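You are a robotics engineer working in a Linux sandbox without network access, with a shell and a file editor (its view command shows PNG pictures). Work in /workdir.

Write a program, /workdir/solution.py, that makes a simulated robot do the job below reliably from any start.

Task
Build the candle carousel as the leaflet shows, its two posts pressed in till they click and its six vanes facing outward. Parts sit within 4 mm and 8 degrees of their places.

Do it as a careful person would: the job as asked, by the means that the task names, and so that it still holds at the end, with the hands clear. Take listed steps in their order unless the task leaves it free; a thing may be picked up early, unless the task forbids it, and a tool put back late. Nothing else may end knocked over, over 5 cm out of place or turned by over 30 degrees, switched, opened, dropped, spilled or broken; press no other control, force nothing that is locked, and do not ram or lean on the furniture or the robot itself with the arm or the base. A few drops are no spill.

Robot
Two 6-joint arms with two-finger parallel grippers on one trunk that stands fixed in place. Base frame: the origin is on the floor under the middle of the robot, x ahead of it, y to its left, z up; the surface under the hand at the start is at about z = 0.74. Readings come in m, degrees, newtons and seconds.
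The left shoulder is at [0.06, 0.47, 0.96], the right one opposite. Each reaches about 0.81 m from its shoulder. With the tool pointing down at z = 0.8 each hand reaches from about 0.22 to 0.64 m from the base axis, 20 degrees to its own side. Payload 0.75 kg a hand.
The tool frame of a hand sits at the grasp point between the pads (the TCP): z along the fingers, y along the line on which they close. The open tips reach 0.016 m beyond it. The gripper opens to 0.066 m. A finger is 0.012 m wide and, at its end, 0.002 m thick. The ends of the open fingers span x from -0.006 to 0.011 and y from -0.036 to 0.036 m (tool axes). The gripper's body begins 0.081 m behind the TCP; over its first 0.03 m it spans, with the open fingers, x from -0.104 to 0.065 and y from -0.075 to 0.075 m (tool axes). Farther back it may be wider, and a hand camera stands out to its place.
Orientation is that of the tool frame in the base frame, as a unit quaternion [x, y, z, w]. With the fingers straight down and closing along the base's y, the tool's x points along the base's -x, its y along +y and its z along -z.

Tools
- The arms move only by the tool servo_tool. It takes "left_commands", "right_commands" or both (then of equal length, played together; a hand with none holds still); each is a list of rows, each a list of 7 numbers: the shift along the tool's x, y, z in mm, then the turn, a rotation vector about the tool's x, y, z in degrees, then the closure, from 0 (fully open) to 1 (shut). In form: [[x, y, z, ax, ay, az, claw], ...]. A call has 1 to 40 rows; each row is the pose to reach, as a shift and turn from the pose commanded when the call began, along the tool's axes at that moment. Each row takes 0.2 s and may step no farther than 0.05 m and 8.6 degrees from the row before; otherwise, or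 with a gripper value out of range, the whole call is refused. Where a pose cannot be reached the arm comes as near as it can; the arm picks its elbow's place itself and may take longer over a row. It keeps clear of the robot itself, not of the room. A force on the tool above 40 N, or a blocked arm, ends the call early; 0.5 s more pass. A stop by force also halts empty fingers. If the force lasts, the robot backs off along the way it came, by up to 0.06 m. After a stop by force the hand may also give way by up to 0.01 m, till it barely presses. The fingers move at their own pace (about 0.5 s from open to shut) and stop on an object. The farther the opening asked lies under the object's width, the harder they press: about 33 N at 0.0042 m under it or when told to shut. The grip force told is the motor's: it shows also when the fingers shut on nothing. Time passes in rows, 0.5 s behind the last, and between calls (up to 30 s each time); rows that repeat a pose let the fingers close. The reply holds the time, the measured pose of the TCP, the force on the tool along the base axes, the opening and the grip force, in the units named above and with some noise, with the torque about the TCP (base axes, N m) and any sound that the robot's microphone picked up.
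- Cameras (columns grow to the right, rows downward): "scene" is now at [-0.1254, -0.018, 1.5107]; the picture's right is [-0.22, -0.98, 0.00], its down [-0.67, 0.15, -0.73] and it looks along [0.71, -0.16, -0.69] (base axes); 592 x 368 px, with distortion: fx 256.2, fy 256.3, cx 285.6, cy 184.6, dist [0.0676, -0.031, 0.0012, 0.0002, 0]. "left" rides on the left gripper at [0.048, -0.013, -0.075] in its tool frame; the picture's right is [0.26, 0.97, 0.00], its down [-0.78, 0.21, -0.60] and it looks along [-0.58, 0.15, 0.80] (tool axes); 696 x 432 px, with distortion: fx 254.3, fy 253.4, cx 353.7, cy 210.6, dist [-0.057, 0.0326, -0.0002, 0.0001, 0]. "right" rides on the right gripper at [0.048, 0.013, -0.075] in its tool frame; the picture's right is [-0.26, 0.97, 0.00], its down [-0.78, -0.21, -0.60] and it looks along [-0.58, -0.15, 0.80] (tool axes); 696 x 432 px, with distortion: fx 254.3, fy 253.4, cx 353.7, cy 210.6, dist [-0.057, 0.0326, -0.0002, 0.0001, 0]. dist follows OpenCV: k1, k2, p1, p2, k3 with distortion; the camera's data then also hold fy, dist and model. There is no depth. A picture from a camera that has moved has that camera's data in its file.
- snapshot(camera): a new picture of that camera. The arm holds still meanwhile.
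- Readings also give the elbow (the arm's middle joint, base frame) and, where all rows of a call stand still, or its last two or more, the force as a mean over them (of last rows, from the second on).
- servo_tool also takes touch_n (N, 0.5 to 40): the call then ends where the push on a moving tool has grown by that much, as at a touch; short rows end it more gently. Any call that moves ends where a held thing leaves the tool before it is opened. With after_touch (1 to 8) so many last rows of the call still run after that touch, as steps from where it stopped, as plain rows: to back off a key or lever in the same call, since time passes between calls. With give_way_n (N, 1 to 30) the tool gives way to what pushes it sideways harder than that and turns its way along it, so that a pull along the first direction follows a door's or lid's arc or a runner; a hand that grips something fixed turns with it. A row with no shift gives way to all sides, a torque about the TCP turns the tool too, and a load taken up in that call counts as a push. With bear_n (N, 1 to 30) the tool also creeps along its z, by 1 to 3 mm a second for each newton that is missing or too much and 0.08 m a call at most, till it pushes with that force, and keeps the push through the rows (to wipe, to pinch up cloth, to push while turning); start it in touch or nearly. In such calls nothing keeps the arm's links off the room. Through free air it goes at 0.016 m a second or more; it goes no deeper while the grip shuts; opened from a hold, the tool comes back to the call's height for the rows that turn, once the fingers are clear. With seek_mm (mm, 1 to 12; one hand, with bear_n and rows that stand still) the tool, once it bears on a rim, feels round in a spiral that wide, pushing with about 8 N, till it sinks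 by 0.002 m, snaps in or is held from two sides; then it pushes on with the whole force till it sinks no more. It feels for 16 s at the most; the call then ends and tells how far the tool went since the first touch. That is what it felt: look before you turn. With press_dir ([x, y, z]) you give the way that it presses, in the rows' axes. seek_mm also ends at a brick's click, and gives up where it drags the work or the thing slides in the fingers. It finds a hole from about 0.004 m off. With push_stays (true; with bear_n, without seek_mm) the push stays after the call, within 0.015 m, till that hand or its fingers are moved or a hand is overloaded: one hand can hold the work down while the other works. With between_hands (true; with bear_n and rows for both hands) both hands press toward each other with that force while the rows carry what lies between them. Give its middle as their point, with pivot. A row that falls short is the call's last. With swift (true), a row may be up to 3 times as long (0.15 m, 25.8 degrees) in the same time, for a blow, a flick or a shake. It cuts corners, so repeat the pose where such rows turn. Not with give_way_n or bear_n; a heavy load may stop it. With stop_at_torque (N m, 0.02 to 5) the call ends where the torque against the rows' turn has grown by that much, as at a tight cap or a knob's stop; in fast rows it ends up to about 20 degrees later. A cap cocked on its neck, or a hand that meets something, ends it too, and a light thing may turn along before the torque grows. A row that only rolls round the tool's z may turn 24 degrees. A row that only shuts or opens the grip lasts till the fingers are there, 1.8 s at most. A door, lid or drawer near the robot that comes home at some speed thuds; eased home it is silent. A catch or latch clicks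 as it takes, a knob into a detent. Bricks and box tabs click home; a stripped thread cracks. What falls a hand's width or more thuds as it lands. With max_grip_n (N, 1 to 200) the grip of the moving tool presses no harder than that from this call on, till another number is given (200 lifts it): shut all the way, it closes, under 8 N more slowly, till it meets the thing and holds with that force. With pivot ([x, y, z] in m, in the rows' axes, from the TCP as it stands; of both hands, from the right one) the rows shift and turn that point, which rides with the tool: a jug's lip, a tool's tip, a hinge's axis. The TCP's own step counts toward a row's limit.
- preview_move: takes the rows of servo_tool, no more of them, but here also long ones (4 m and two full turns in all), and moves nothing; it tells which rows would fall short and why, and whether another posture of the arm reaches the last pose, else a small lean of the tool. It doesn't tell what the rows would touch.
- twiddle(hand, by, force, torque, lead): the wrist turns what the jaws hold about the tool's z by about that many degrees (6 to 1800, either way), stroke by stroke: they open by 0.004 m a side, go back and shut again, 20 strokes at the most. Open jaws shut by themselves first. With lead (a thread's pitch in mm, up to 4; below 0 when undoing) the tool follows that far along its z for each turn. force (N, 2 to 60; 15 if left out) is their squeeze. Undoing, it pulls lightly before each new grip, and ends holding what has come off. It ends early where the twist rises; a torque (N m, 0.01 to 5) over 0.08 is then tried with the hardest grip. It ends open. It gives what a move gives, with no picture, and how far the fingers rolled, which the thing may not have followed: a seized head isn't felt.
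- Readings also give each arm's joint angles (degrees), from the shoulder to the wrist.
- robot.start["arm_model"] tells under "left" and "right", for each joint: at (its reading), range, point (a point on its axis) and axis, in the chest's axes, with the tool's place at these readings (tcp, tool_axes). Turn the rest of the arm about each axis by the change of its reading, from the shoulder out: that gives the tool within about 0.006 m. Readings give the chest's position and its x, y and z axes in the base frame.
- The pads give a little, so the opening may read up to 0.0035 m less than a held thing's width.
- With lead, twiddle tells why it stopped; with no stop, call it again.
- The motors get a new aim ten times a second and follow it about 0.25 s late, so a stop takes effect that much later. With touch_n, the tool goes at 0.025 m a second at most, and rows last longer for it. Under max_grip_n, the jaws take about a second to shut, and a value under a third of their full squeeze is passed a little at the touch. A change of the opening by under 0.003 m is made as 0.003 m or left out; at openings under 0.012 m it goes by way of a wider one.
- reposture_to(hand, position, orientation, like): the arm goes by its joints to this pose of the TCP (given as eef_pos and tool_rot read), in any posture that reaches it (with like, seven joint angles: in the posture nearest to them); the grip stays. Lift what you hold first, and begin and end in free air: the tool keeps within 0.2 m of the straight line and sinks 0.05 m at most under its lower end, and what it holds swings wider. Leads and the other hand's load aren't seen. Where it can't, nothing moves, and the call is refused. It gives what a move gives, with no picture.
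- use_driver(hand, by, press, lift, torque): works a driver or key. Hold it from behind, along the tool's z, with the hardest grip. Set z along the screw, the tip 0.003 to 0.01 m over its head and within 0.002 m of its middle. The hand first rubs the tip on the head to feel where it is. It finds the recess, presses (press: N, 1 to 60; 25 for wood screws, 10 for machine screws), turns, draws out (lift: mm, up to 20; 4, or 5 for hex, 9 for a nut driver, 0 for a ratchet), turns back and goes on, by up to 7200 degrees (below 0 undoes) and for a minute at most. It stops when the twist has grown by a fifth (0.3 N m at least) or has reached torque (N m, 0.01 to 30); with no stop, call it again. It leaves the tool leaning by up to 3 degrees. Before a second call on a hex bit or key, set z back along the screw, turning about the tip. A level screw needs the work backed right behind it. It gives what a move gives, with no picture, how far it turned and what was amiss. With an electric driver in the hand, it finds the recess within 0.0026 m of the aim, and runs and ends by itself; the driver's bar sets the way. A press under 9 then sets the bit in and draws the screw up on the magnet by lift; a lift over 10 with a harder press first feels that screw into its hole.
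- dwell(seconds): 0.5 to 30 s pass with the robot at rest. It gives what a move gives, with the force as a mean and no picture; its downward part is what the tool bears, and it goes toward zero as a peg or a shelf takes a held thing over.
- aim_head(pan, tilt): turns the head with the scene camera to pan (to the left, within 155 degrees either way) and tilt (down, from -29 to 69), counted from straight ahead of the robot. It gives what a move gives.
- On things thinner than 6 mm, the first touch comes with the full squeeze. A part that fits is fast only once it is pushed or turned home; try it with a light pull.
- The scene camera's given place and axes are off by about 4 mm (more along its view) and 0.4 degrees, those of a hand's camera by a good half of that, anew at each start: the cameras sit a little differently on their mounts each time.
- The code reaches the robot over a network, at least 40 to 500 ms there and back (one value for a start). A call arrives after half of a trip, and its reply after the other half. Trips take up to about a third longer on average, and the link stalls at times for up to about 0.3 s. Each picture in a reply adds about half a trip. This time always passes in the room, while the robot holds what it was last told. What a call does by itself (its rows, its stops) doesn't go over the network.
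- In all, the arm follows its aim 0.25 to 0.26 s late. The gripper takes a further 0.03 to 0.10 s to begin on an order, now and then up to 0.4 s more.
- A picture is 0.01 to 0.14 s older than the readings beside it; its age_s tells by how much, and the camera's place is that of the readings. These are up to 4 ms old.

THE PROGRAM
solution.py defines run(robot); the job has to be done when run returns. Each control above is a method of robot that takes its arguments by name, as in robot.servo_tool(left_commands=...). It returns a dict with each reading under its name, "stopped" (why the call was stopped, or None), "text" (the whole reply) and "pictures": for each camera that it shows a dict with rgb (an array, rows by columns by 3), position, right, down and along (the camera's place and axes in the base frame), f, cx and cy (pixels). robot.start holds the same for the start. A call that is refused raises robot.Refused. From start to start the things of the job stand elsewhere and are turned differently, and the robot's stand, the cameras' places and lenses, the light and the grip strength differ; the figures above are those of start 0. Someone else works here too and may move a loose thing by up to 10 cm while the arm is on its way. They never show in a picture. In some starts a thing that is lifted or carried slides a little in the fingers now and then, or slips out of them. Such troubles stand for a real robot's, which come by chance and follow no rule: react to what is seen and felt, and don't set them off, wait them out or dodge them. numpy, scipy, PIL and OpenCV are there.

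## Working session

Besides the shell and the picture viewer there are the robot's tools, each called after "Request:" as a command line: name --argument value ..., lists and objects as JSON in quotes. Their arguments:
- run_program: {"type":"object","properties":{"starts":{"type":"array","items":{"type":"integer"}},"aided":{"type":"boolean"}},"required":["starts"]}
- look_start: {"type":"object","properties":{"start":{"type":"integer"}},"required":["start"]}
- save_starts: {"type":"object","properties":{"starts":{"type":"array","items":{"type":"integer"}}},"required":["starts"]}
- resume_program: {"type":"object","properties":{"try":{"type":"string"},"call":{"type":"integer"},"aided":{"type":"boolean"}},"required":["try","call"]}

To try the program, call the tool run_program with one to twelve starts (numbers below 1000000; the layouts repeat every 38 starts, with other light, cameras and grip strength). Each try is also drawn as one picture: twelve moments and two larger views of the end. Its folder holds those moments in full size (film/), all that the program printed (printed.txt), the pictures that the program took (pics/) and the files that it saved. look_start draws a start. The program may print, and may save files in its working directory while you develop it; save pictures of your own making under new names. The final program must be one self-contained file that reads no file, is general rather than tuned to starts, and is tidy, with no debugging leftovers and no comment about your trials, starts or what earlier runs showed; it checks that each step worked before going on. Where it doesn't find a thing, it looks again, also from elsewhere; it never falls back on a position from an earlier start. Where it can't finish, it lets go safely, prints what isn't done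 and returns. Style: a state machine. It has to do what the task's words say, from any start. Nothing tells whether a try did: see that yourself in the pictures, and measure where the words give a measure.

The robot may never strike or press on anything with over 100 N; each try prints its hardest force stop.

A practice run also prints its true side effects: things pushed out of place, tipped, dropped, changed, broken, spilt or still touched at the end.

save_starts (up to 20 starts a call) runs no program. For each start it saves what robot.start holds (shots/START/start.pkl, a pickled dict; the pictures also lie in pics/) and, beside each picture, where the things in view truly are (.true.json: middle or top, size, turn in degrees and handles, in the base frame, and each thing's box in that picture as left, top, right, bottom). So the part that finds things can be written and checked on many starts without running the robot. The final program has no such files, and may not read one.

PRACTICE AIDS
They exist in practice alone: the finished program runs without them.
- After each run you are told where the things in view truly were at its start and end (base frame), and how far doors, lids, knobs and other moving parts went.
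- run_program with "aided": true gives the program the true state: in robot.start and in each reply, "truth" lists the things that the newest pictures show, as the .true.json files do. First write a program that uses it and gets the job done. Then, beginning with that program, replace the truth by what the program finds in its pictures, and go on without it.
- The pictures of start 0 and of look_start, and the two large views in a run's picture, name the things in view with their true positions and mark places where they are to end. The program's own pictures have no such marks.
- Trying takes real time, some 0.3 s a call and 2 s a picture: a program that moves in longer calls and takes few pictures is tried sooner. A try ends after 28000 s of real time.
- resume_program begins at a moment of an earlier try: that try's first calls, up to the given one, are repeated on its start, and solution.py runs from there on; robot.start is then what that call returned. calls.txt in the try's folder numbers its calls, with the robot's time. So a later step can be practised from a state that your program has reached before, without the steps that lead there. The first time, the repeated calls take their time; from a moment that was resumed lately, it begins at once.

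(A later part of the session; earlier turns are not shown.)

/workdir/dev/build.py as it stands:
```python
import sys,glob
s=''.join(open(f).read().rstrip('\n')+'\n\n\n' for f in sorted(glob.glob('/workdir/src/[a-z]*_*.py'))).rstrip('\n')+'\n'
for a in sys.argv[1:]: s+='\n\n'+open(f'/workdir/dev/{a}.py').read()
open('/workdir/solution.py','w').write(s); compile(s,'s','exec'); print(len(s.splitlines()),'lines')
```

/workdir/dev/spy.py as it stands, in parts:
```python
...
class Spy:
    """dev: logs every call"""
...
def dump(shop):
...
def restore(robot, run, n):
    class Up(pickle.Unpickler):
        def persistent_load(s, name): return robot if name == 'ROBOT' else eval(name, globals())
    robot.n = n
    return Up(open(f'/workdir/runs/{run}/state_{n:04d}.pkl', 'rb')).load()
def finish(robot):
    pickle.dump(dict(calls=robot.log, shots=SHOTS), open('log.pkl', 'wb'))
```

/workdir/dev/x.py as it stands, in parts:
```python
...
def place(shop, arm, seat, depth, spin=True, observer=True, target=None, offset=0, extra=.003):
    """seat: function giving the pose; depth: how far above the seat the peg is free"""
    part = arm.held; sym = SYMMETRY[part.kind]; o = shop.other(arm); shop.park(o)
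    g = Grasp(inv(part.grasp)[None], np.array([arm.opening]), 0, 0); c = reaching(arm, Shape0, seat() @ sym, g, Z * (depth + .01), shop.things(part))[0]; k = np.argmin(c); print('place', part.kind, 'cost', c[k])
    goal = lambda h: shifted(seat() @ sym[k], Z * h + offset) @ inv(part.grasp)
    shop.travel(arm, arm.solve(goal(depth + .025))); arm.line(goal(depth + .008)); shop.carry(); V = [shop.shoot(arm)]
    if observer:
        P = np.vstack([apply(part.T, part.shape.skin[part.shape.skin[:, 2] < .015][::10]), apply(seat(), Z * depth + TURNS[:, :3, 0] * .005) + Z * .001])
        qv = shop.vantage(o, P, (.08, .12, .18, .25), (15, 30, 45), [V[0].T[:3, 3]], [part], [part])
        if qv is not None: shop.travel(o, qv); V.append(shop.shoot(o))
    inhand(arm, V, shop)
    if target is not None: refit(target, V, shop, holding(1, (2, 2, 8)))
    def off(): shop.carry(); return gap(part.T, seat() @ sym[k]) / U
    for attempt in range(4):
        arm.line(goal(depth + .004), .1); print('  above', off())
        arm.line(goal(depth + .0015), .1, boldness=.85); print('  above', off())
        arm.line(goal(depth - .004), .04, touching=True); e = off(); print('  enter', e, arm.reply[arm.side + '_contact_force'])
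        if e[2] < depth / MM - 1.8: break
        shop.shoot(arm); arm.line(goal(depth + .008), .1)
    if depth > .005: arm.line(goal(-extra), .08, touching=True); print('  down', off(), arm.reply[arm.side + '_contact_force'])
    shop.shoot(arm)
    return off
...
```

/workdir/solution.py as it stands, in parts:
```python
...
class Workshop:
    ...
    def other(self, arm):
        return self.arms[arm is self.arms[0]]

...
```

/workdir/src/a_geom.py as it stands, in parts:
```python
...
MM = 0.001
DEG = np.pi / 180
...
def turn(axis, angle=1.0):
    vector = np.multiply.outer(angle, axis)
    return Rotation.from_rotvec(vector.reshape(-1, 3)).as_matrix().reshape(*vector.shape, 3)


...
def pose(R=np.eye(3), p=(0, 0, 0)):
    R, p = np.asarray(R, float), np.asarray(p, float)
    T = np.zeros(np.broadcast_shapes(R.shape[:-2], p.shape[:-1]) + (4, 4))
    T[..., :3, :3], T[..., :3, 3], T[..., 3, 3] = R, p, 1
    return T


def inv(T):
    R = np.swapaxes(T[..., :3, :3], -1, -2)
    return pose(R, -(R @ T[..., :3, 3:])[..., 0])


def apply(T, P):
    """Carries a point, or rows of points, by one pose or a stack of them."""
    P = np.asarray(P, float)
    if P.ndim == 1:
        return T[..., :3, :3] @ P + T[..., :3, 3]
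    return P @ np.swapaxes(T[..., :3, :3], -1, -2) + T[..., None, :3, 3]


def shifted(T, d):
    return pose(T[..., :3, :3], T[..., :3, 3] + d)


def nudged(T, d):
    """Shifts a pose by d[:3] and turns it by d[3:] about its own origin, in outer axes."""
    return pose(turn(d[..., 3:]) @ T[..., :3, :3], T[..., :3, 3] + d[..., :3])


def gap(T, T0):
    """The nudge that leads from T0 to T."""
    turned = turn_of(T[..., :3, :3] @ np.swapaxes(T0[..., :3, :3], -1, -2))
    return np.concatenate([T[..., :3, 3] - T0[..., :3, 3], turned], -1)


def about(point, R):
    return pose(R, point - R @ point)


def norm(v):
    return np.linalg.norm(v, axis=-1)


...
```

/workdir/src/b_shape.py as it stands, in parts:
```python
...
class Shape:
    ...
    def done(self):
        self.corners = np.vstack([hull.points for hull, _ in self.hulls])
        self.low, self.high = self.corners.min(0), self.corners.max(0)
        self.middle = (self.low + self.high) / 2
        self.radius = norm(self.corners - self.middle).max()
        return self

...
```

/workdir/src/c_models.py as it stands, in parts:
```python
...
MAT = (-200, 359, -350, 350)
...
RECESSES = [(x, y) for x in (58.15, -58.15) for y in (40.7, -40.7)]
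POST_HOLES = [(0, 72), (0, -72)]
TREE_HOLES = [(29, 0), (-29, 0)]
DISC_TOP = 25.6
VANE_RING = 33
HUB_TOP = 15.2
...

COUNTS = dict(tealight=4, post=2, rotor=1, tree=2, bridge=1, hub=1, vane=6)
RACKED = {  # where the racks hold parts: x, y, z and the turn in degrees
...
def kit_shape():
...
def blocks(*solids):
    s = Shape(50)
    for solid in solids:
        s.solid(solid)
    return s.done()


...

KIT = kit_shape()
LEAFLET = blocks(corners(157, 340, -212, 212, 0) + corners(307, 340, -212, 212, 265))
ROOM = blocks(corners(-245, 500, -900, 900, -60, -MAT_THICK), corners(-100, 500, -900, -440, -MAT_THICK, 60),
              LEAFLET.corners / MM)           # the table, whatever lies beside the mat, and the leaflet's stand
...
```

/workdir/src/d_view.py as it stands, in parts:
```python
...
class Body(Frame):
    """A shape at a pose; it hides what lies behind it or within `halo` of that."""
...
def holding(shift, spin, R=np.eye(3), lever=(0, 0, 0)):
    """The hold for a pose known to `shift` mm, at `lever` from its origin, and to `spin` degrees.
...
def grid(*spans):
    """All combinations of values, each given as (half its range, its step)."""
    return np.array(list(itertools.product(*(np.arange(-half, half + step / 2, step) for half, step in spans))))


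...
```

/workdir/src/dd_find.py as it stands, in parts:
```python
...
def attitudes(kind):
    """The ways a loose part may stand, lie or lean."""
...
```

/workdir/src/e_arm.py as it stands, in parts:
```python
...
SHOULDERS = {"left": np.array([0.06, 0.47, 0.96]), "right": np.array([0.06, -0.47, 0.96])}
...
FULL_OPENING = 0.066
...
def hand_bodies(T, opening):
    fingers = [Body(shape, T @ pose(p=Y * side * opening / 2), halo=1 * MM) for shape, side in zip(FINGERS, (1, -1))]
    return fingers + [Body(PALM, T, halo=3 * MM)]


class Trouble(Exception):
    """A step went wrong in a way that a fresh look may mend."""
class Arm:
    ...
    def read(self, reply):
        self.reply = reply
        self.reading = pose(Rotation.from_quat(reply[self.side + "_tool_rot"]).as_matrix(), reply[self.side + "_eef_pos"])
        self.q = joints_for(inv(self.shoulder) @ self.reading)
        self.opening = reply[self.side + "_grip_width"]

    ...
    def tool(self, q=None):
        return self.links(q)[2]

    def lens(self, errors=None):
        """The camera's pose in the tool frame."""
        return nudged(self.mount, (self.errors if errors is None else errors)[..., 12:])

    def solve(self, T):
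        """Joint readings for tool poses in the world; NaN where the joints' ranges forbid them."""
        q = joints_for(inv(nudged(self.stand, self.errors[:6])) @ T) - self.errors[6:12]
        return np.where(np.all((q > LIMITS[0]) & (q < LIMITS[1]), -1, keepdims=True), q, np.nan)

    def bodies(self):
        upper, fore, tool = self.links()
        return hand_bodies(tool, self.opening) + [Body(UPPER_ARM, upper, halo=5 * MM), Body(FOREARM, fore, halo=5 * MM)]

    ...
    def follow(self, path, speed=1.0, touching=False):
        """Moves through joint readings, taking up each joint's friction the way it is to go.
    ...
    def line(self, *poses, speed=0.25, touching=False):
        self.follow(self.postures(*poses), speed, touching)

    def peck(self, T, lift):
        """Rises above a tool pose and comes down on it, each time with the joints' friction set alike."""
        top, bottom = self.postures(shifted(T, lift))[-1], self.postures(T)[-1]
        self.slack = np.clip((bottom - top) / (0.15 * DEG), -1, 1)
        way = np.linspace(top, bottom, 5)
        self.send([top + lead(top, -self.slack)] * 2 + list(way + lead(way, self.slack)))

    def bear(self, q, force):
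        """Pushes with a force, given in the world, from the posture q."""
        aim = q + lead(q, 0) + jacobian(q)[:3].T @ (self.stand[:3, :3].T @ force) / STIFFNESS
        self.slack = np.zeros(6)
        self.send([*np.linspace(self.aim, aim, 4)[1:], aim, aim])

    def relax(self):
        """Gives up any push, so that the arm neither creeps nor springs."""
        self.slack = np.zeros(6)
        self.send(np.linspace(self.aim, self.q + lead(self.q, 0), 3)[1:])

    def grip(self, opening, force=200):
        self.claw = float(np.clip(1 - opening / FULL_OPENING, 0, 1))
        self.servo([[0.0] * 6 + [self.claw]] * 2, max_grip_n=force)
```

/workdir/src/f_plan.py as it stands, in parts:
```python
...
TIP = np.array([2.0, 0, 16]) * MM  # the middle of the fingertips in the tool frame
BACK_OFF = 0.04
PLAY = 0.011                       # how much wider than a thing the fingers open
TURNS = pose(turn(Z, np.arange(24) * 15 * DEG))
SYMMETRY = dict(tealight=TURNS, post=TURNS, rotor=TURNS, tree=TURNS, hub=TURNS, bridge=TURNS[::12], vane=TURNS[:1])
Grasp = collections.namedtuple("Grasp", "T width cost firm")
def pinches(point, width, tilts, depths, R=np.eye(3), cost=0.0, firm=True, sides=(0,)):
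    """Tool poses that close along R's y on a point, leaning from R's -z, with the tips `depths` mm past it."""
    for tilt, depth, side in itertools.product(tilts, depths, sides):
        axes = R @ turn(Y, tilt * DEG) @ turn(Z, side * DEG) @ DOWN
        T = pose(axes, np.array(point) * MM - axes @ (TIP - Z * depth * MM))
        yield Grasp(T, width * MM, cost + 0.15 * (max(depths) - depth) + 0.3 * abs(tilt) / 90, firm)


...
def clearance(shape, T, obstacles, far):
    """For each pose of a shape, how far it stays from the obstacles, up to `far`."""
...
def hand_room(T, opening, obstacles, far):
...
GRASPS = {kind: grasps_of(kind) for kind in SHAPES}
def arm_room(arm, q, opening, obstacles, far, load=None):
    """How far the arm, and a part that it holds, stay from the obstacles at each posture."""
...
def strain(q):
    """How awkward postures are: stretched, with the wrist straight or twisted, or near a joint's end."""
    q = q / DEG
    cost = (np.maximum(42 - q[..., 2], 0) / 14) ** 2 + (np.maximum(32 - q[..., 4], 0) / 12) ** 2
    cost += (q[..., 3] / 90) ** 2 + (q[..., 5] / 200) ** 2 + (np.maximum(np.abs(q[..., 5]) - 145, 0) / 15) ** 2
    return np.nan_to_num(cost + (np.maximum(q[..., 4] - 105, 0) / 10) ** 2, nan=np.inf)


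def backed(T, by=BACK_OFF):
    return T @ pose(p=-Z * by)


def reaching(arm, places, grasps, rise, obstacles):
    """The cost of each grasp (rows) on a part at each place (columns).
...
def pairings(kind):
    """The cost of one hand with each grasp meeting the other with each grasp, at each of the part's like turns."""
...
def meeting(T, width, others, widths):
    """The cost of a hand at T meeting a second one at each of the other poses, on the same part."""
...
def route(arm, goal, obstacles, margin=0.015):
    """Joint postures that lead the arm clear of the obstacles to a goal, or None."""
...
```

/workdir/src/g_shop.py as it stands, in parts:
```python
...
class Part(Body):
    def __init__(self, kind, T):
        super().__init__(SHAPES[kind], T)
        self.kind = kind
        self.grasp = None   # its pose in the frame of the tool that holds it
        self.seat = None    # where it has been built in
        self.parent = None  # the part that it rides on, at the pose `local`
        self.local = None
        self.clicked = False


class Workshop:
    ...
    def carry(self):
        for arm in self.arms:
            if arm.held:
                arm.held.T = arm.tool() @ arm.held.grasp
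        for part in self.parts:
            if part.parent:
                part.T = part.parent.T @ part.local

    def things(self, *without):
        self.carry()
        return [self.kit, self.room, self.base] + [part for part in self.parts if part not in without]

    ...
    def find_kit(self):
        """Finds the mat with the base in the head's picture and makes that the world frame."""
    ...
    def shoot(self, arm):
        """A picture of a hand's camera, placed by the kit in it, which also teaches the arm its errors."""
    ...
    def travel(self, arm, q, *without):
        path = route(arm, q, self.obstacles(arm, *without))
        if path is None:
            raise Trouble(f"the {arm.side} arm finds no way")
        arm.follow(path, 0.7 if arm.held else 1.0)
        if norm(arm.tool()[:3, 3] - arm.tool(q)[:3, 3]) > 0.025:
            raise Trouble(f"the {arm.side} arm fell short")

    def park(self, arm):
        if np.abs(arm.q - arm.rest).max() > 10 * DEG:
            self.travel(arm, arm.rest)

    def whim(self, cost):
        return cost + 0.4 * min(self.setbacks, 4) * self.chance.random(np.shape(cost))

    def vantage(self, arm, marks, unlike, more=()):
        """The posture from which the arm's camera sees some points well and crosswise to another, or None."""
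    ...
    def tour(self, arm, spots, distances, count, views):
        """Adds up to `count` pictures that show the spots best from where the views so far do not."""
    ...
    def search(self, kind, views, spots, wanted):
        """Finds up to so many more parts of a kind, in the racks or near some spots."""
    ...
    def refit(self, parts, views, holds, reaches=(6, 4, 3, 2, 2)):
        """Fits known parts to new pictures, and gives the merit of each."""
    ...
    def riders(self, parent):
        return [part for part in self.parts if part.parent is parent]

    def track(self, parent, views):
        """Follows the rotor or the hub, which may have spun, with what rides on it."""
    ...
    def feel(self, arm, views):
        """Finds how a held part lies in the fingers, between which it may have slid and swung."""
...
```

```bash
cd /workdir; export OMP_NUM_THREADS=1; cat > src/h_hands.py <<'EOF'
# ----------------------------------------------------------------------------- what the hands can do

RISE = 0.03 * Z
HANDOVER = 3.0  # what passing a part to the other hand costs, beside awkward postures and narrow room
SQUEEZE = collections.defaultdict(lambda: 200, tealight=10)
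ANY_WAY = Rotation.from_quat(np.random.default_rng(0).normal(size=(1200, 4))).as_matrix()


def one_grasp(T, width):
    return Grasp(T[None], np.array([width]), np.zeros(1), np.ones(1, bool))


class Hands(Workshop):
    def lose(self, part, why):
        """Forgets where a part is, so that it will be looked for, first where it was last."""
        self.carry()
        self.parts.remove(part)
        self.last_seen[part.kind] = apply(part.T, part.shape.middle)
        for arm in self.arms:
            arm.held = None if arm.held is part else arm.held
        for rider in self.riders(part):
            rider.parent = rider.seat = None
        raise Trouble(f"a {part.kind} {why}")

    def widest(self, T, width, part, more=()):
        """How far the fingers may open round a part."""
        openings = np.minimum(width + np.array([1, 1.5, 2, 2.5]) * PLAY, FULL_OPENING)
        room = hand_room(np.array([T] * 4), openings, self.things(part) + list(more), 6 * MM)
        return openings[max(np.sum(np.cumprod(room > 5 * MM)) - 1, 0)]

    def close_on(self, arm, part, G, width):
        """Brings the hand to the pose G on a part, steering by its camera, and shuts it there."""
        giver = arm.other.held is part
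        arm.grip(self.widest(part.T @ G, width, part, arm.other.bodies()))
        self.travel(arm, arm.solve(backed(part.T @ G)))
        for distance, within in ((BACK_OFF, 0), (0.012, 2.5 * MM), (0.012, 3 * MM), (0, 2.5 * MM), (0, 0)):
            if distance == BACK_OFF or within == 0:
                view = self.shoot(arm)
                hold = holding(2.5, 4, lever=part.T[:3, :3] @ part.shape.middle)
                merit, count = self.refit([part], [view], [hold], (8, 6, 4, 3, 2, 2))[0]
                note(f"  sees {part.kind}", gap(part.T, part.prior) / U, "%.2f %d" % (merit, count))
                if merit < 0.35 and count > 12 and not giver:
                    arm.line(backed(part.T @ G))
                    self.lose(part, "is not where it was")
            goal = backed(part.T @ G, distance)
            for _ in range(2):
                if within and norm(gap(goal, arm.tool())[:3]) > within:
                    arm.line(goal, speed=0.2)
                    note("  at", distance, gap(arm.tool(), goal) / U)
        arm.relax()
        arm.grip(0, SQUEEZE[part.kind])
        note("  closed", arm.opening, gap(arm.tool(), part.T @ G) / U)
        if not -5.5 * MM < arm.opening - width < 3 * MM:
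            self.let_go(arm, width, part)
            raise Trouble(f"the fingers missed a {part.kind}")
        off = gap(inv(part.T @ G) @ arm.tool() @ pose(p=TIP), pose(p=TIP)) * [1, 0, 1, 0, 1, 0]
        return inv(G @ nudged(pose(p=TIP), off) @ pose(p=-TIP))

    def let_go(self, arm, width, part):
        arm.relax()
        self.carry()
        arm.held, T = None, arm.tool()
        arm.grip(self.widest(T, width, part, arm.other.bodies()))
        arm.line(backed(T, 0.012), backed(T), speed=0.2)

    def check_hold(self, arm, views=()):
        merit = self.feel(arm, [self.shoot(arm), *views])
        note("  holds %.2f" % merit, arm.opening, apply(inv(arm.held.grasp), TIP) / MM, inv(arm.held.grasp)[:3, 2])
        if merit < 0.35 or arm.opening < arm.held.width - 6 * MM:
            self.lose(arm.held, "slipped from the fingers")

    def pick(self, arm, part, G, width):
        self.park(arm.other)
        part.grasp, part.width = self.close_on(arm, part, G, width), width
        arm.held, part.parent, part.seat = part, None, None
        arm.line(shifted(arm.tool(), RISE), speed=0.15)
        self.check_hold(arm)

    def hand_over(self, giver, G, width):
        """Passes the held part to the other hand, which takes it with the grasp G."""
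        part, taker = giver.held, giver.other
        middle = self.base.T[1, 3]
        places = [(x, middle + y, z) for x in (-0.14, -0.08) for y in (-0.1, 0, 0.1) for z in (0.13, 0.2, 0.27)]
        T = pose(ANY_WAY, np.array(places)[:, None] - ANY_WAY @ part.shape.middle).reshape(-1, 4, 4)
        q = np.array([giver.solve(T @ inv(part.grasp)), giver.solve(backed(T @ inv(part.grasp))),
                      taker.solve(T @ G), taker.solve(backed(T @ G))])
        cost = self.whim(strain(q).sum(0) / 2 + 4 * T[:, 2, 3] + 0.1 * norm(q[0] - giver.q))
        few = np.argsort(np.nan_to_num(cost, nan=np.inf))[:min(np.isfinite(cost).sum(), 400)]
        for arm, postures in zip((giver, giver, taker, taker), q):
            few = few[arm_room(arm, postures[few], width + PLAY, self.things(part), 0.03, arm.held) > 0.025]
        if not len(few):
            raise Trouble(f"the hands find no place to pass a {part.kind}")
        note("meet", cost[few[0]], T[few[0], :3, 3] / MM, q[0, few[0]] / DEG, q[2, few[0]] / DEG)
        self.park(taker)
        self.travel(giver, q[0, few[0]])
        giver.relax()
        self.check_hold(giver)
        grasp = self.close_on(taker, part, G, width)
        self.let_go(giver, part.width, part)
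        taker.held, part.grasp, part.width = part, grasp, width
        self.check_hold(taker, [self.shoot(giver)])
        self.park(giver)

    def lay_down(self, arm):
        """Puts the held part on the mat where it has room and, if that can be, where the other hand can take it."""
        part, grasps = arm.held, GRASPS[arm.held.kind]
        R = attitudes(part.kind)
        height = R[:, 2] @ part.shape.middle - (part.shape.corners @ R[:, 2].T).min(0)
        R = R[height < height.min() + 1.5 * MM] if part.kind != "rotor" else R[R[:, 2, 2] > 0.85]
        R = (R[:, None] @ SYMMETRY[part.kind][::2, :3, :3]).reshape(-1, 3, 3)
        R = R[self.chance.permutation(len(R))[:60]]
        lying = pose(R, -R @ part.shape.middle * [1, 1, 0] - np.outer((part.shape.corners @ R[:, 2].T).min(0), Z))
        spots = grid((0.09, 0.015), (0.3, 0.015), (0, 1)) - X * 0.08
        spots = spots[spots[:, 0] > MAT[0] * MM + 0.02 + part.shape.radius / 2]
        lifted = spots + Z * (part.shape.radius + 0.02)
        room = np.min([body.shape.distance((spots + Z * 0.012 - body.T[:3, 3]) @ body.T[:3, :3], 0.06)
                       for body in self.parts if body is not part] + [KIT_ITEMS.distance(spots + Z * 0.008, 0.06)], 0)
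        far = np.max([norm(lifted - other.stand[:3, 3]) for other in self.arms], 0)
        spots = spots[np.argsort(self.whim(10 * far + 80 * np.maximum(part.shape.radius + 0.02 - room, 0)))[:12]]
        T = shifted(lying, spots[:, None] + 1 * MM * Z).reshape(-1, 4, 4)
        cost = reaching(arm, T, one_grasp(inv(part.grasp), part.width), RISE, self.things(part))[0]
        cost += np.repeat(np.arange(len(spots)), len(lying)) * 0.1
        cost[clearance(part.shape, shifted(T, 3 * MM * Z), self.things(part), 3 * MM) < 2 * MM] = np.inf
        if not np.isfinite(cost.min()):
            raise Trouble(f"no place is found to put a {part.kind} down")
        goal = T[np.argmin(cost)]
        self.park(arm.other)
        self.travel(arm, arm.solve(shifted(goal, RISE) @ inv(part.grasp)))
        self.check_hold(arm)
        for _ in range(3):
            if part.T[2, 3] - goal[2, 3] > 0.5 * MM:
                arm.line(shifted(goal, -2.5 * MM * Z) @ inv(part.grasp), speed=0.12, touching=True)
                self.carry()
        self.let_go(arm, part.width, part)
        self.confirm(part, [self.shoot(arm)])

    def confirm(self, part, views):
        """Sees where a part has come to rest."""
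        hold = holding(3, 5, lever=part.T[:3, :3] @ part.shape.middle)
        merit, count = self.refit([part], views, [hold], (8, 6, 4, 3, 2, 2))[0]
        note(f"  rests", gap(part.T, part.prior) / U, "%.2f %d" % (merit, count), part.T[:3, 3] / MM, part.T[:3, 2] / DEG)
        if merit < 0.35 and count > 12:
            self.lose(part, "did not stay where it was put")

    def watch(self, arm, marks, more=()):
        """Brings the other hand's camera to where it sees some points, and gives the arms that look."""
        q = self.vantage(arm.other, marks, (arm.tool() @ arm.lens())[:3, 3], more)
        if q is None:
            return [arm]
        self.travel(arm.other, q)
        arm.other.relax()
        return [arm, arm.other]

    def measure(self, arm, eyes, parent):
        """Sees how the held part, and the loose part that it is to go on, now lie."""
        views = [self.shoot(eye) for eye in eyes[::-1]]
        if parent:
            self.track(parent, views)
        before = arm.held.grasp
        merit = self.feel(arm, views)
        if merit < 0.35 or arm.opening < arm.held.width - 6 * MM:
            self.lose(arm.held, "slipped from the fingers")
        self.slid = (gap(arm.held.grasp, before) / U, round(merit, 2))

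    def enter(self, arm, eyes, parent, mouth):
        """Pecks till the held part has gone in; `mouth` gives its pose where it just begins to."""
        part, bias, height = arm.held, np.zeros(3), 3 * MM

        def off():
            self.measure(arm, eyes, parent)
            return apply(inv(mouth()), part.T[:3, 3])

        for attempt in range(14):
            up = mouth()[:3, 2]
            arm.peck(mouth() @ pose(p=bias + Z * height) @ inv(part.grasp), up * (6.5 * MM + max(3 * MM - height, 0) / 2))
            miss = off()
            note("  peck", attempt, round(height / MM, 1), miss / MM, "bias", bias / MM, *self.slid, arm.reply[arm.side + "_contact_force"], parent.T[:3, 2] / DEG if parent else "")
            touching = miss[2] < 0.6 * MM
            bias -= (miss - Z * height) * ([0.4, 0.4, 0] if touching else [0.7, 0.7, 0.6])
            bias = np.clip(bias, -6 * MM, 6 * MM)
            for _ in range(2):
                if -2.5 * MM < miss[2] < -0.5 * MM:
                    arm.line(mouth() @ pose(p=-miss * [0.5, 0.5, 0] - Z * 7 * MM) @ inv(part.grasp), speed=0.04, touching=True)
                    miss = off()
                    note("    coax", miss / MM, *self.slid, arm.reply[arm.side + "_contact_force"])
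            if miss[2] <= -2.5 * MM:
                return
            if attempt > 0 or norm(miss[:2]) < 1 * MM:
                height = -3.5 * MM
        raise Trouble(f"a {part.kind} does not find its way in")

    def push_home(self, arm, eyes, parent, home, within=1.5 * MM):
        """Slides the held part down till it stops, and gives how far it stays above its home."""
        part, last = arm.held, np.inf
        for beyond in (3, 6, 9, 12):
            arm.line(home() @ pose(p=-Z * beyond * MM) @ inv(part.grasp), speed=0.08, touching=True)
            self.measure(arm, eyes, parent)
            miss = apply(inv(home()), part.T[:3, 3])
            note("  push", miss / MM, gap(part.T, home())[3:] / DEG, *self.slid, arm.reply[arm.side + "_contact_force"])
            if miss[2] < within or last - miss[2] < 0.3 * MM:
                break
            last = miss[2]
        return miss[2]

    def press(self, post):
        """Takes a post that stands in its hole by its top peg, and presses on its shoulder till it clicks."""
        grasps = Grasp(*map(np.array, zip(*pinches((0, 0, 120.5), 7.8, np.arange(-50, 51, 10), (2,)))))
        costs = self.whim(np.array([reaching(arm, post.T @ TURNS, grasps, 0.005 * Z, self.things(post))
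                                    + 4 * grasps.cost[:, None] for arm in self.arms]))
        if not np.isfinite(costs.min()):
            raise Trouble("no hand reaches the top of a post")
        a, i, k = np.unravel_index(np.argmin(costs), costs.shape)
        arm, G = self.arms[a], TURNS[k] @ grasps.T[i]
        note("press", arm.side, costs.min(), G[:3, 2])
        self.park(arm.other)
        self.close_on(arm, post, shifted(G, 2 * MM * Z), grasps.width[i])
        before, q = arm.clicks, arm.q
        for force in (8, 16, 24, 30, 35):
            if arm.clicks == before:
                arm.bear(q, -force * Z)
                note("  bear", force, gap(arm.tool(), post.T @ G) / U, arm.reply[arm.side + "_contact_force"])
        post.clicked = arm.clicks > before
        self.let_go(arm, grasps.width[i], post)
        self.confirm(post, [self.shoot(arm)])

    def revolve(self, parent, by):
        """Turns the rotor or the hub about its axis, by as much of the angle as a hand can."""
        members = [parent] + self.riders(parent)
        obstacles = self.things(*members)
        for share in (1, 0.5, 0.25):
            arc = about(parent.T[:3, 3], turn(parent.T[:3, 2], np.linspace(0, by * share, 7)))
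            options = []
            for arm, member in itertools.product(self.arms, members):
                grasps, spins = GRASPS[member.kind], SYMMETRY[member.kind]
                around = obstacles + [other for other in members if other is not member]
                cost = self.whim(reaching(arm, member.T @ spins, grasps, 0 * Z, around) + grasps.cost[:, None]
                                 + (member is not parent) + 2 * ~grasps.firm[:, None])
                for n in np.argsort(cost, None)[:min(np.isfinite(cost).sum(), 40)]:
                    i, k = np.unravel_index(n, cost.shape)
                    G = spins[k] @ grasps.T[i]
                    later = reaching(arm, arc[2::2] @ member.T, one_grasp(G, grasps.width[i]), 0 * Z, obstacles).max()
                    if np.abs(np.diff(arm.solve(arc @ member.T @ G), axis=0)).max() < 40 * DEG:
                        options.append((cost[i, k] + later, arm, member, G, grasps.width[i]))
            cost, arm, member, G, width = min(options, key=lambda option: option[0], default=[np.inf] * 5)
            if np.isfinite(cost):
                break
        else:
            raise Trouble(f"no hand can turn the {parent.kind}")
        note("revolve", parent.kind, by / DEG, share, arm.side, member.kind, cost, apply(G, TIP) / MM, (member.T @ G)[:3, 2])
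        self.park(arm.other)
        self.close_on(arm, member, G, width)
        start = arm.tool()
        arm.line(*arc[1:] @ start, speed=0.3)
        turned = gap(arm.tool(), start)[3:] @ parent.T[:3, 2]
        parent.T = parent.T @ pose(turn(Z, turned))
        self.let_go(arm, width, member)
        self.track(parent, [self.shoot(arm)])
        note("  turned", turned / DEG, yaw_of(parent.T) / DEG)
EOF
cat > src/i_job.py <<'EOF'
# ----------------------------------------------------------------------------- the job

# A place in the carousel: the kind of part, what it rides on, its pose there and how deep it goes in.
Seat = collections.namedtuple("Seat", "number kind parent T depth")
Goal = collections.namedtuple("Goal", "T cost obstacles spin")


def seats():
    """The carousel's places, in the leaflet's order."""
    places = [("tealight", None, (*at, 13), 0, 4) for at in RECESSES]
    places += [("post", None, (*at, 5.3), 0, 11.7) for at in POST_HOLES[::-1]]
    places += [("rotor", None, (0, 0, 3), 90, 14)]
    places += [("tree", "rotor", (*at, DISC_TOP - 6.7), 0, 6.7) for at in TREE_HOLES]
    places += [("bridge", None, (0, 0, 122.6), 0, 11.2), ("hub", None, (0, 0, 140), 90, 22)]
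    places += [("vane", "hub", turn(Z, spin * DEG) @ (VANE_RING, 0, HUB_TOP - 15.1), spin, 15.1) for spin in range(0, 360, 60)]
    return [Seat(n, kind, parent, pose(turn(Z, spin * DEG), np.array(at) * MM), depth * MM)
            for n, (kind, parent, at, spin, depth) in enumerate(places)]


SEATS = seats()
PERIODS = dict(rotor=180 * DEG, hub=60 * DEG)  # the turns after which they look the same


def yaw_of(T):
    return np.arctan2(T[..., 1, 0], T[..., 0, 0])


def wrapped(value, period):
    return (value + period / 2) % period - period / 2


def askew(kind, T):
    """How far the rotor or the hub is turned from the way the leaflet shows it."""
    return wrapped(yaw_of(T) - 90 * DEG, PERIODS[kind])


class Builder(Hands):
    """The state machine: each state is a method that gives the next one."""

    def __init__(self, robot):
        super().__init__(robot)
        self.last_seen = {}
        self.kind = None  # of the leaflet's step at hand
        self.state = "look_round"

    def built(self, kind):
        return [part for part in self.parts if part.kind == kind and part.seat]

    def loose(self, kind):
        return [part for part in self.parts if part.kind == kind and not part.seat]

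    def open_seats(self, kind):
        taken = [part.seat.number for part in self.built(kind)]
        return [seat for seat in SEATS if seat.kind == kind and seat.number not in taken]

    def parent_of(self, seat):
        return self.built(seat.parent)[0] if seat.parent else None

    def home(self, seat):
        return self.parent_of(seat).T @ seat.T if seat.parent else seat.T

    def holder(self):
        return next((arm for arm in self.arms if arm.held), None)

    def goals(self, part, may_turn):
        """The poses in which a part could be built in next, some of them only after a turn of what it rides on."""
        vacant, like = self.open_seats(part.kind), SYMMETRY[part.kind]
        parent, found = self.parent_of(vacant[0]), []
        for seat in vacant:
            for spin in np.arange(-150, 181, 30) * DEG if parent and may_turn else [0.0]:
                if parent and abs(spin) > PERIODS[parent.kind] / 2 + 31 * DEG and len(vacant) > 1:
                    continue
                T, obstacles = self.home(seat) @ like, self.things(part)
                cost = 1.5 * (np.abs(askew(part.kind, T)) > 10 * DEG) if part.kind in PERIODS else np.zeros(len(T))
                if spin:
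                    turned, members = about(parent.T[:3, 3], turn(parent.T[:3, 2], spin)), [parent, *self.riders(parent)]
                    obstacles = self.things(part, *members) + [Body(body.shape, turned @ body.T) for body in members]
                    T, cost = turned @ T, cost + 2 + abs(spin) + 0.5 * (abs(askew(parent.kind, turned @ parent.T)) > 0.2)
                found.append((seat, Goal(T, cost, obstacles, spin)))
        return found

    def endings(self, arm, grasps, goals):
        """The cost of each grasp (rows) for each pose of each goal (columns)."""
        return np.hstack([reaching(arm, goal.T, grasps, Z * (seat.depth + 0.02), goal.obstacles) + goal.cost
                          for seat, goal in goals])

    def prospects(self, kind, goals):
        """For each arm and grasp, the least cost of getting the part built in, and the goal where it then goes."""
        grasps, pairs = GRASPS[kind], pairings(kind)[0].min(2)
        firm = Grasp(*(values[grasps.firm] for values in grasps))
        cost, where = np.full((2, len(grasps.T)), np.inf), np.zeros((2, len(grasps.T)), int)
        for a, arm in enumerate(self.arms):
            endings = self.whim(self.endings(arm, firm, goals))
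            cost[a, grasps.firm], where[a, grasps.firm] = endings.min(1), endings.argmin(1) // len(SYMMETRY[kind])
        cost += grasps.cost
        for _ in range(3):
            passed = HANDOVER + grasps.cost[:, None] + pairs + cost[::-1, None]
            better = passed.min(2) < cost
            where = np.where(better, np.take_along_axis(where[::-1], passed.argmin(2), 1), where)
            cost = np.minimum(cost, passed.min(2))
        return cost, where

    # ------------------------------------------------------------------------- the states

    def look_round(self):
        for arm in self.arms:
            arm.follow([arm.rest])
        for pan, tilt in ((0, 52), (-10, 46), (10, 56)):
            self.robot.aim_head(pan=pan, tilt=tilt)
            if self.find_kit():
                return "take_stock"
        raise Trouble("the mat with the base is not in sight")

    def take_stock(self):
        """Looks over the whole bench for the parts that are not known."""
        views, spots = [], grid((0.24, 0.04), (0.42, 0.04), (0, 1))
        spots = spots[LEAFLET.distance(spots + Z * 0.015, 0.01) > 0]
        for arm in self.arms:
            self.park(arm.other)
            arm.grip(FULL_OPENING)
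            self.tour(arm, spots[spots[:, 1] * SHOULDERS[arm.side][1] > -0.01] + Z * 0.015, (0.22, 0.27), 9, views)
        for kind in sorted(COUNTS, key=lambda kind: kind not in ("post", "tree", "bridge")):
            self.search(kind, views, spots, COUNTS[kind] - sum(part.kind == kind for part in self.parts))
        note([(p.kind, np.rint(p.T[:3, 3] / MM).tolist()) for p in self.parts])
        self.unknown = []
        return "choose"

    def seek(self):
        """Looks for a missing part round where it was last seen, and else all over the bench."""
        near = self.last_seen.pop(self.kind, None)
        if near is None:
            self.setbacks += 1
            return "take_stock"
        views, spots = [], near * [1, 1, 0] + grid((0.12, 0.04), (0.12, 0.04), (0, 1))
        for arm in sorted(self.arms, key=lambda arm: norm(arm.stand[:3, 3] - near)):
            self.park(arm.other)
            arm.grip(FULL_OPENING)
            self.tour(arm, spots + Z * 0.015, (0.18, 0.24), 4, views)
            if self.search(self.kind, views, spots, 1):
                break
        return "choose"

    def choose(self):
        """Finds the first of the leaflet's steps that is not done."""
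        for self.kind in COUNTS:
            if any(not post.clicked for post in self.built(self.kind) if self.kind == "post"):
                return "click"
            if self.open_seats(self.kind):
                return "deliver" if self.holder() else "fetch" if self.loose(self.kind) else "seek"
        return "align"

    def fetch(self):
        """Picks up the part that is easiest to build in, or first turns what it is to ride on."""
        grasps, spins, options = GRASPS[self.kind], SYMMETRY[self.kind], []
        goals = self.goals(self.loose(self.kind)[0], may_turn=True)
        later, where = self.prospects(self.kind, goals)
        for part, (a, arm) in itertools.product(self.loose(self.kind), enumerate(self.arms)):
            cost = reaching(arm, part.T @ spins, grasps, RISE, self.things(part))
            cost = self.whim(cost + np.minimum(later[a], 40 + grasps.cost)[:, None])
            i, k = np.unravel_index(np.argmin(cost), cost.shape)
            options.append((cost[i, k], arm, part, spins[k] @ grasps.T[i], grasps.width[i], goals[where[a, i]]))
        cost, arm, part, G, width, (seat, goal) = min(options, key=lambda option: option[0])
        note("fetch", self.kind, arm.side, np.array([o[0] for o in options]), part.T[:3, 3] / MM, apply(G, TIP) / MM, G[:3, 2], (part.T @ G)[:3, 2])
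        if not np.isfinite(cost):
            raise Trouble(f"no hand reaches a {self.kind}")
        if goal.spin and cost < 40:
            self.revolve(self.parent_of(seat), goal.spin)
            return "fetch"
        self.pick(arm, part, G, width)
        return "deliver"

    def deliver(self):
        """Builds the held part in, or else passes it to the other hand, or else puts it down."""
        arm = self.holder()
        part, grasps = arm.held, GRASPS[arm.held.kind]
        goals, held = self.goals(part, may_turn=False), one_grasp(inv(part.grasp), part.width)
        direct = self.whim(self.endings(arm, held, goals)[0]) + (np.inf if part.width < 0.005 else 0)
        others = pairings(part.kind)[1][None] @ grasps.T[:, None]
        passed = np.full(others.shape[:2], np.inf)
        if direct.min() > HANDOVER and part.kind != "tealight":
            later = self.prospects(part.kind, goals)[0][self.arms.index(arm.other)]
            passed = self.whim(HANDOVER + later[:, None] + meeting(held.T[0], part.width, others, grasps.width[:, None]))
        note("deliver", direct.min(), passed.min())
        if min(direct.min(), passed.min()) > 25:
            self.lay_down(arm)
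            return "choose"
        if passed.min() < direct.min():
            i, k = np.unravel_index(np.argmin(passed), passed.shape)
            self.hand_over(arm, others[i, k], grasps.width[i])
            return "deliver"
        n, k = divmod(np.argmin(direct), len(SYMMETRY[part.kind]))
        self.target = goals[n][0], SYMMETRY[part.kind][k]
        return "build_in"

    def build_in(self):
        """Brings the held part over its place, threads it in, lets go and sees that it sits."""
        arm, (seat, spin) = self.holder(), self.target
        part, parent = arm.held, self.parent_of(seat)
        on_pin = part.kind in ("bridge", "hub")
        watched = self.built("rotor")[0] if on_pin else parent

        def home():
            return self.home(seat) @ spin

        def mouth():
            return home() @ pose(p=Z * seat.depth)

        def pin():
            return pose(home()[:3, :3], apply(watched.T, Z * watched.shape.high[2]))

        first = pin if on_pin else mouth
        self.park(arm.other)
        self.travel(arm, arm.solve(first() @ pose(p=Z * 0.025) @ inv(part.grasp)))
        arm.line(first() @ pose(p=Z * 0.012) @ inv(part.grasp))
        arm.relax()
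        self.carry()
        eyes = [arm]
        if part.kind != "tealight":
            marks = apply(first(), np.vstack([TURNS[::4, :3, 0] * 0.005 + Z * height for height in (0.001, 0.009)]))
            eyes = self.watch(arm, marks, hand_bodies(home() @ inv(part.grasp), arm.opening + PLAY))
        self.measure(arm, eyes, watched)
        note("  above", eyes[-1].side, *self.slid)
        self.enter(arm, eyes, watched, first)
        if part.kind == "bridge":
            arm.line(mouth() @ pose(p=Z * 0.006) @ inv(part.grasp), speed=0.1)
            self.enter(arm, eyes, None, mouth)
        clicks = arm.clicks
        self.push_home(arm, eyes, parent, home)
        part.clicked = arm.clicks > clicks
        self.let_go(arm, part.width, part)
        views = [self.shoot(eye) for eye in eyes]
        self.confirm(part, views)
        off = gap(inv(home()) @ part.T, np.eye(4))
        note("  seated", off / U)
        if norm(off[:2]) > 3 * MM or off[2] > (7 if part.kind == "post" else 2.5) * MM or norm(off[3:5]) > 7 * DEG:
            raise Trouble(f"a {part.kind} does not sit in its place")
        part.seat, part.parent = seat, parent
        part.local = inv(parent.T) @ part.T if parent else None
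        self.setbacks = 0
        return "choose"

    def click(self):
        post = next(post for post in self.built("post") if not post.clicked)
        self.press(post)
        if not post.clicked:
            raise Trouble("a post did not click")
        self.setbacks = 0
        return "choose"

    def align(self):
        return None

    def mend(self):
        """Gets the hands clear after a trouble, and sees whether a held part is still there."""
        for arm in self.arms:
            arm.relax()
            if arm.held:
                arm.line(shifted(arm.tool(), 0.02 * Z), speed=0.15)
                self.check_hold(arm)
        return "choose"

    def run(self):
        while self.state:
            try:
                self.state = getattr(self, self.state)()
            except Trouble as trouble:
                print(f"{self.state}: {trouble}")
                self.setbacks += 1
                self.state = "mend" if self.setbacks < 4 else None
            checkpoint(self)
EOF
python - <<'EOF'
s=open('src/c_models.py').read()
s=s.replace("KIT = kit_shape()\n","KIT = kit_shape()\nKIT_ITEMS = blocks(*(hull.points / MM for hull, _ in KIT.hulls if hull.points[:, 2].max() > 0))\n")
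open('src/c_models.py','w').write(s)
s=open('src/g_shop.py').read()
s=s.replace("        self.seat = None ","        self.width = None   # where it is held\n        self.seat = None ")
s=s.replace('''        path = route(arm, q, self.obstacles(arm, *without))
''','''        path = route(arm, q, self.obstacles(arm, *without)) if np.isfinite(q).all() else None
''')
open('src/g_shop.py','w').write(s)
EOF
cat > dev/go.py <<'EOF'
def note(*a): print(*[f'{x:.3f}' if isinstance(x, float) else x for x in a])
def checkpoint(shop):
    dump(shop); print(f'== {shop.state} n={shop.robot.n} t={shop.robot.t} cpu={time.process_time():.0f}', flush=True)
    if STOP(shop): shop.state = None
def run(robot):
    try:
        robot = Spy(robot); shop = restore(robot, *FROM) if FROM else Builder(robot)
        if FROM: PREP(shop)
        shop.run()
    except Exception: traceback.print_exc(file=__import__('sys').stdout)
    finish(robot)
EOF
cat > dev/cfg.py <<'EOF'
FROM = None
STOP = lambda shop: shop.state == 'choose' and shop.built('rotor')
PREP = lambda shop: None
EOF
sed -i "/^    print(f'state {shop.robot.n}/d" dev/spy.py; python dev/build.py spy go cfg
```

```text
2058 lines
```

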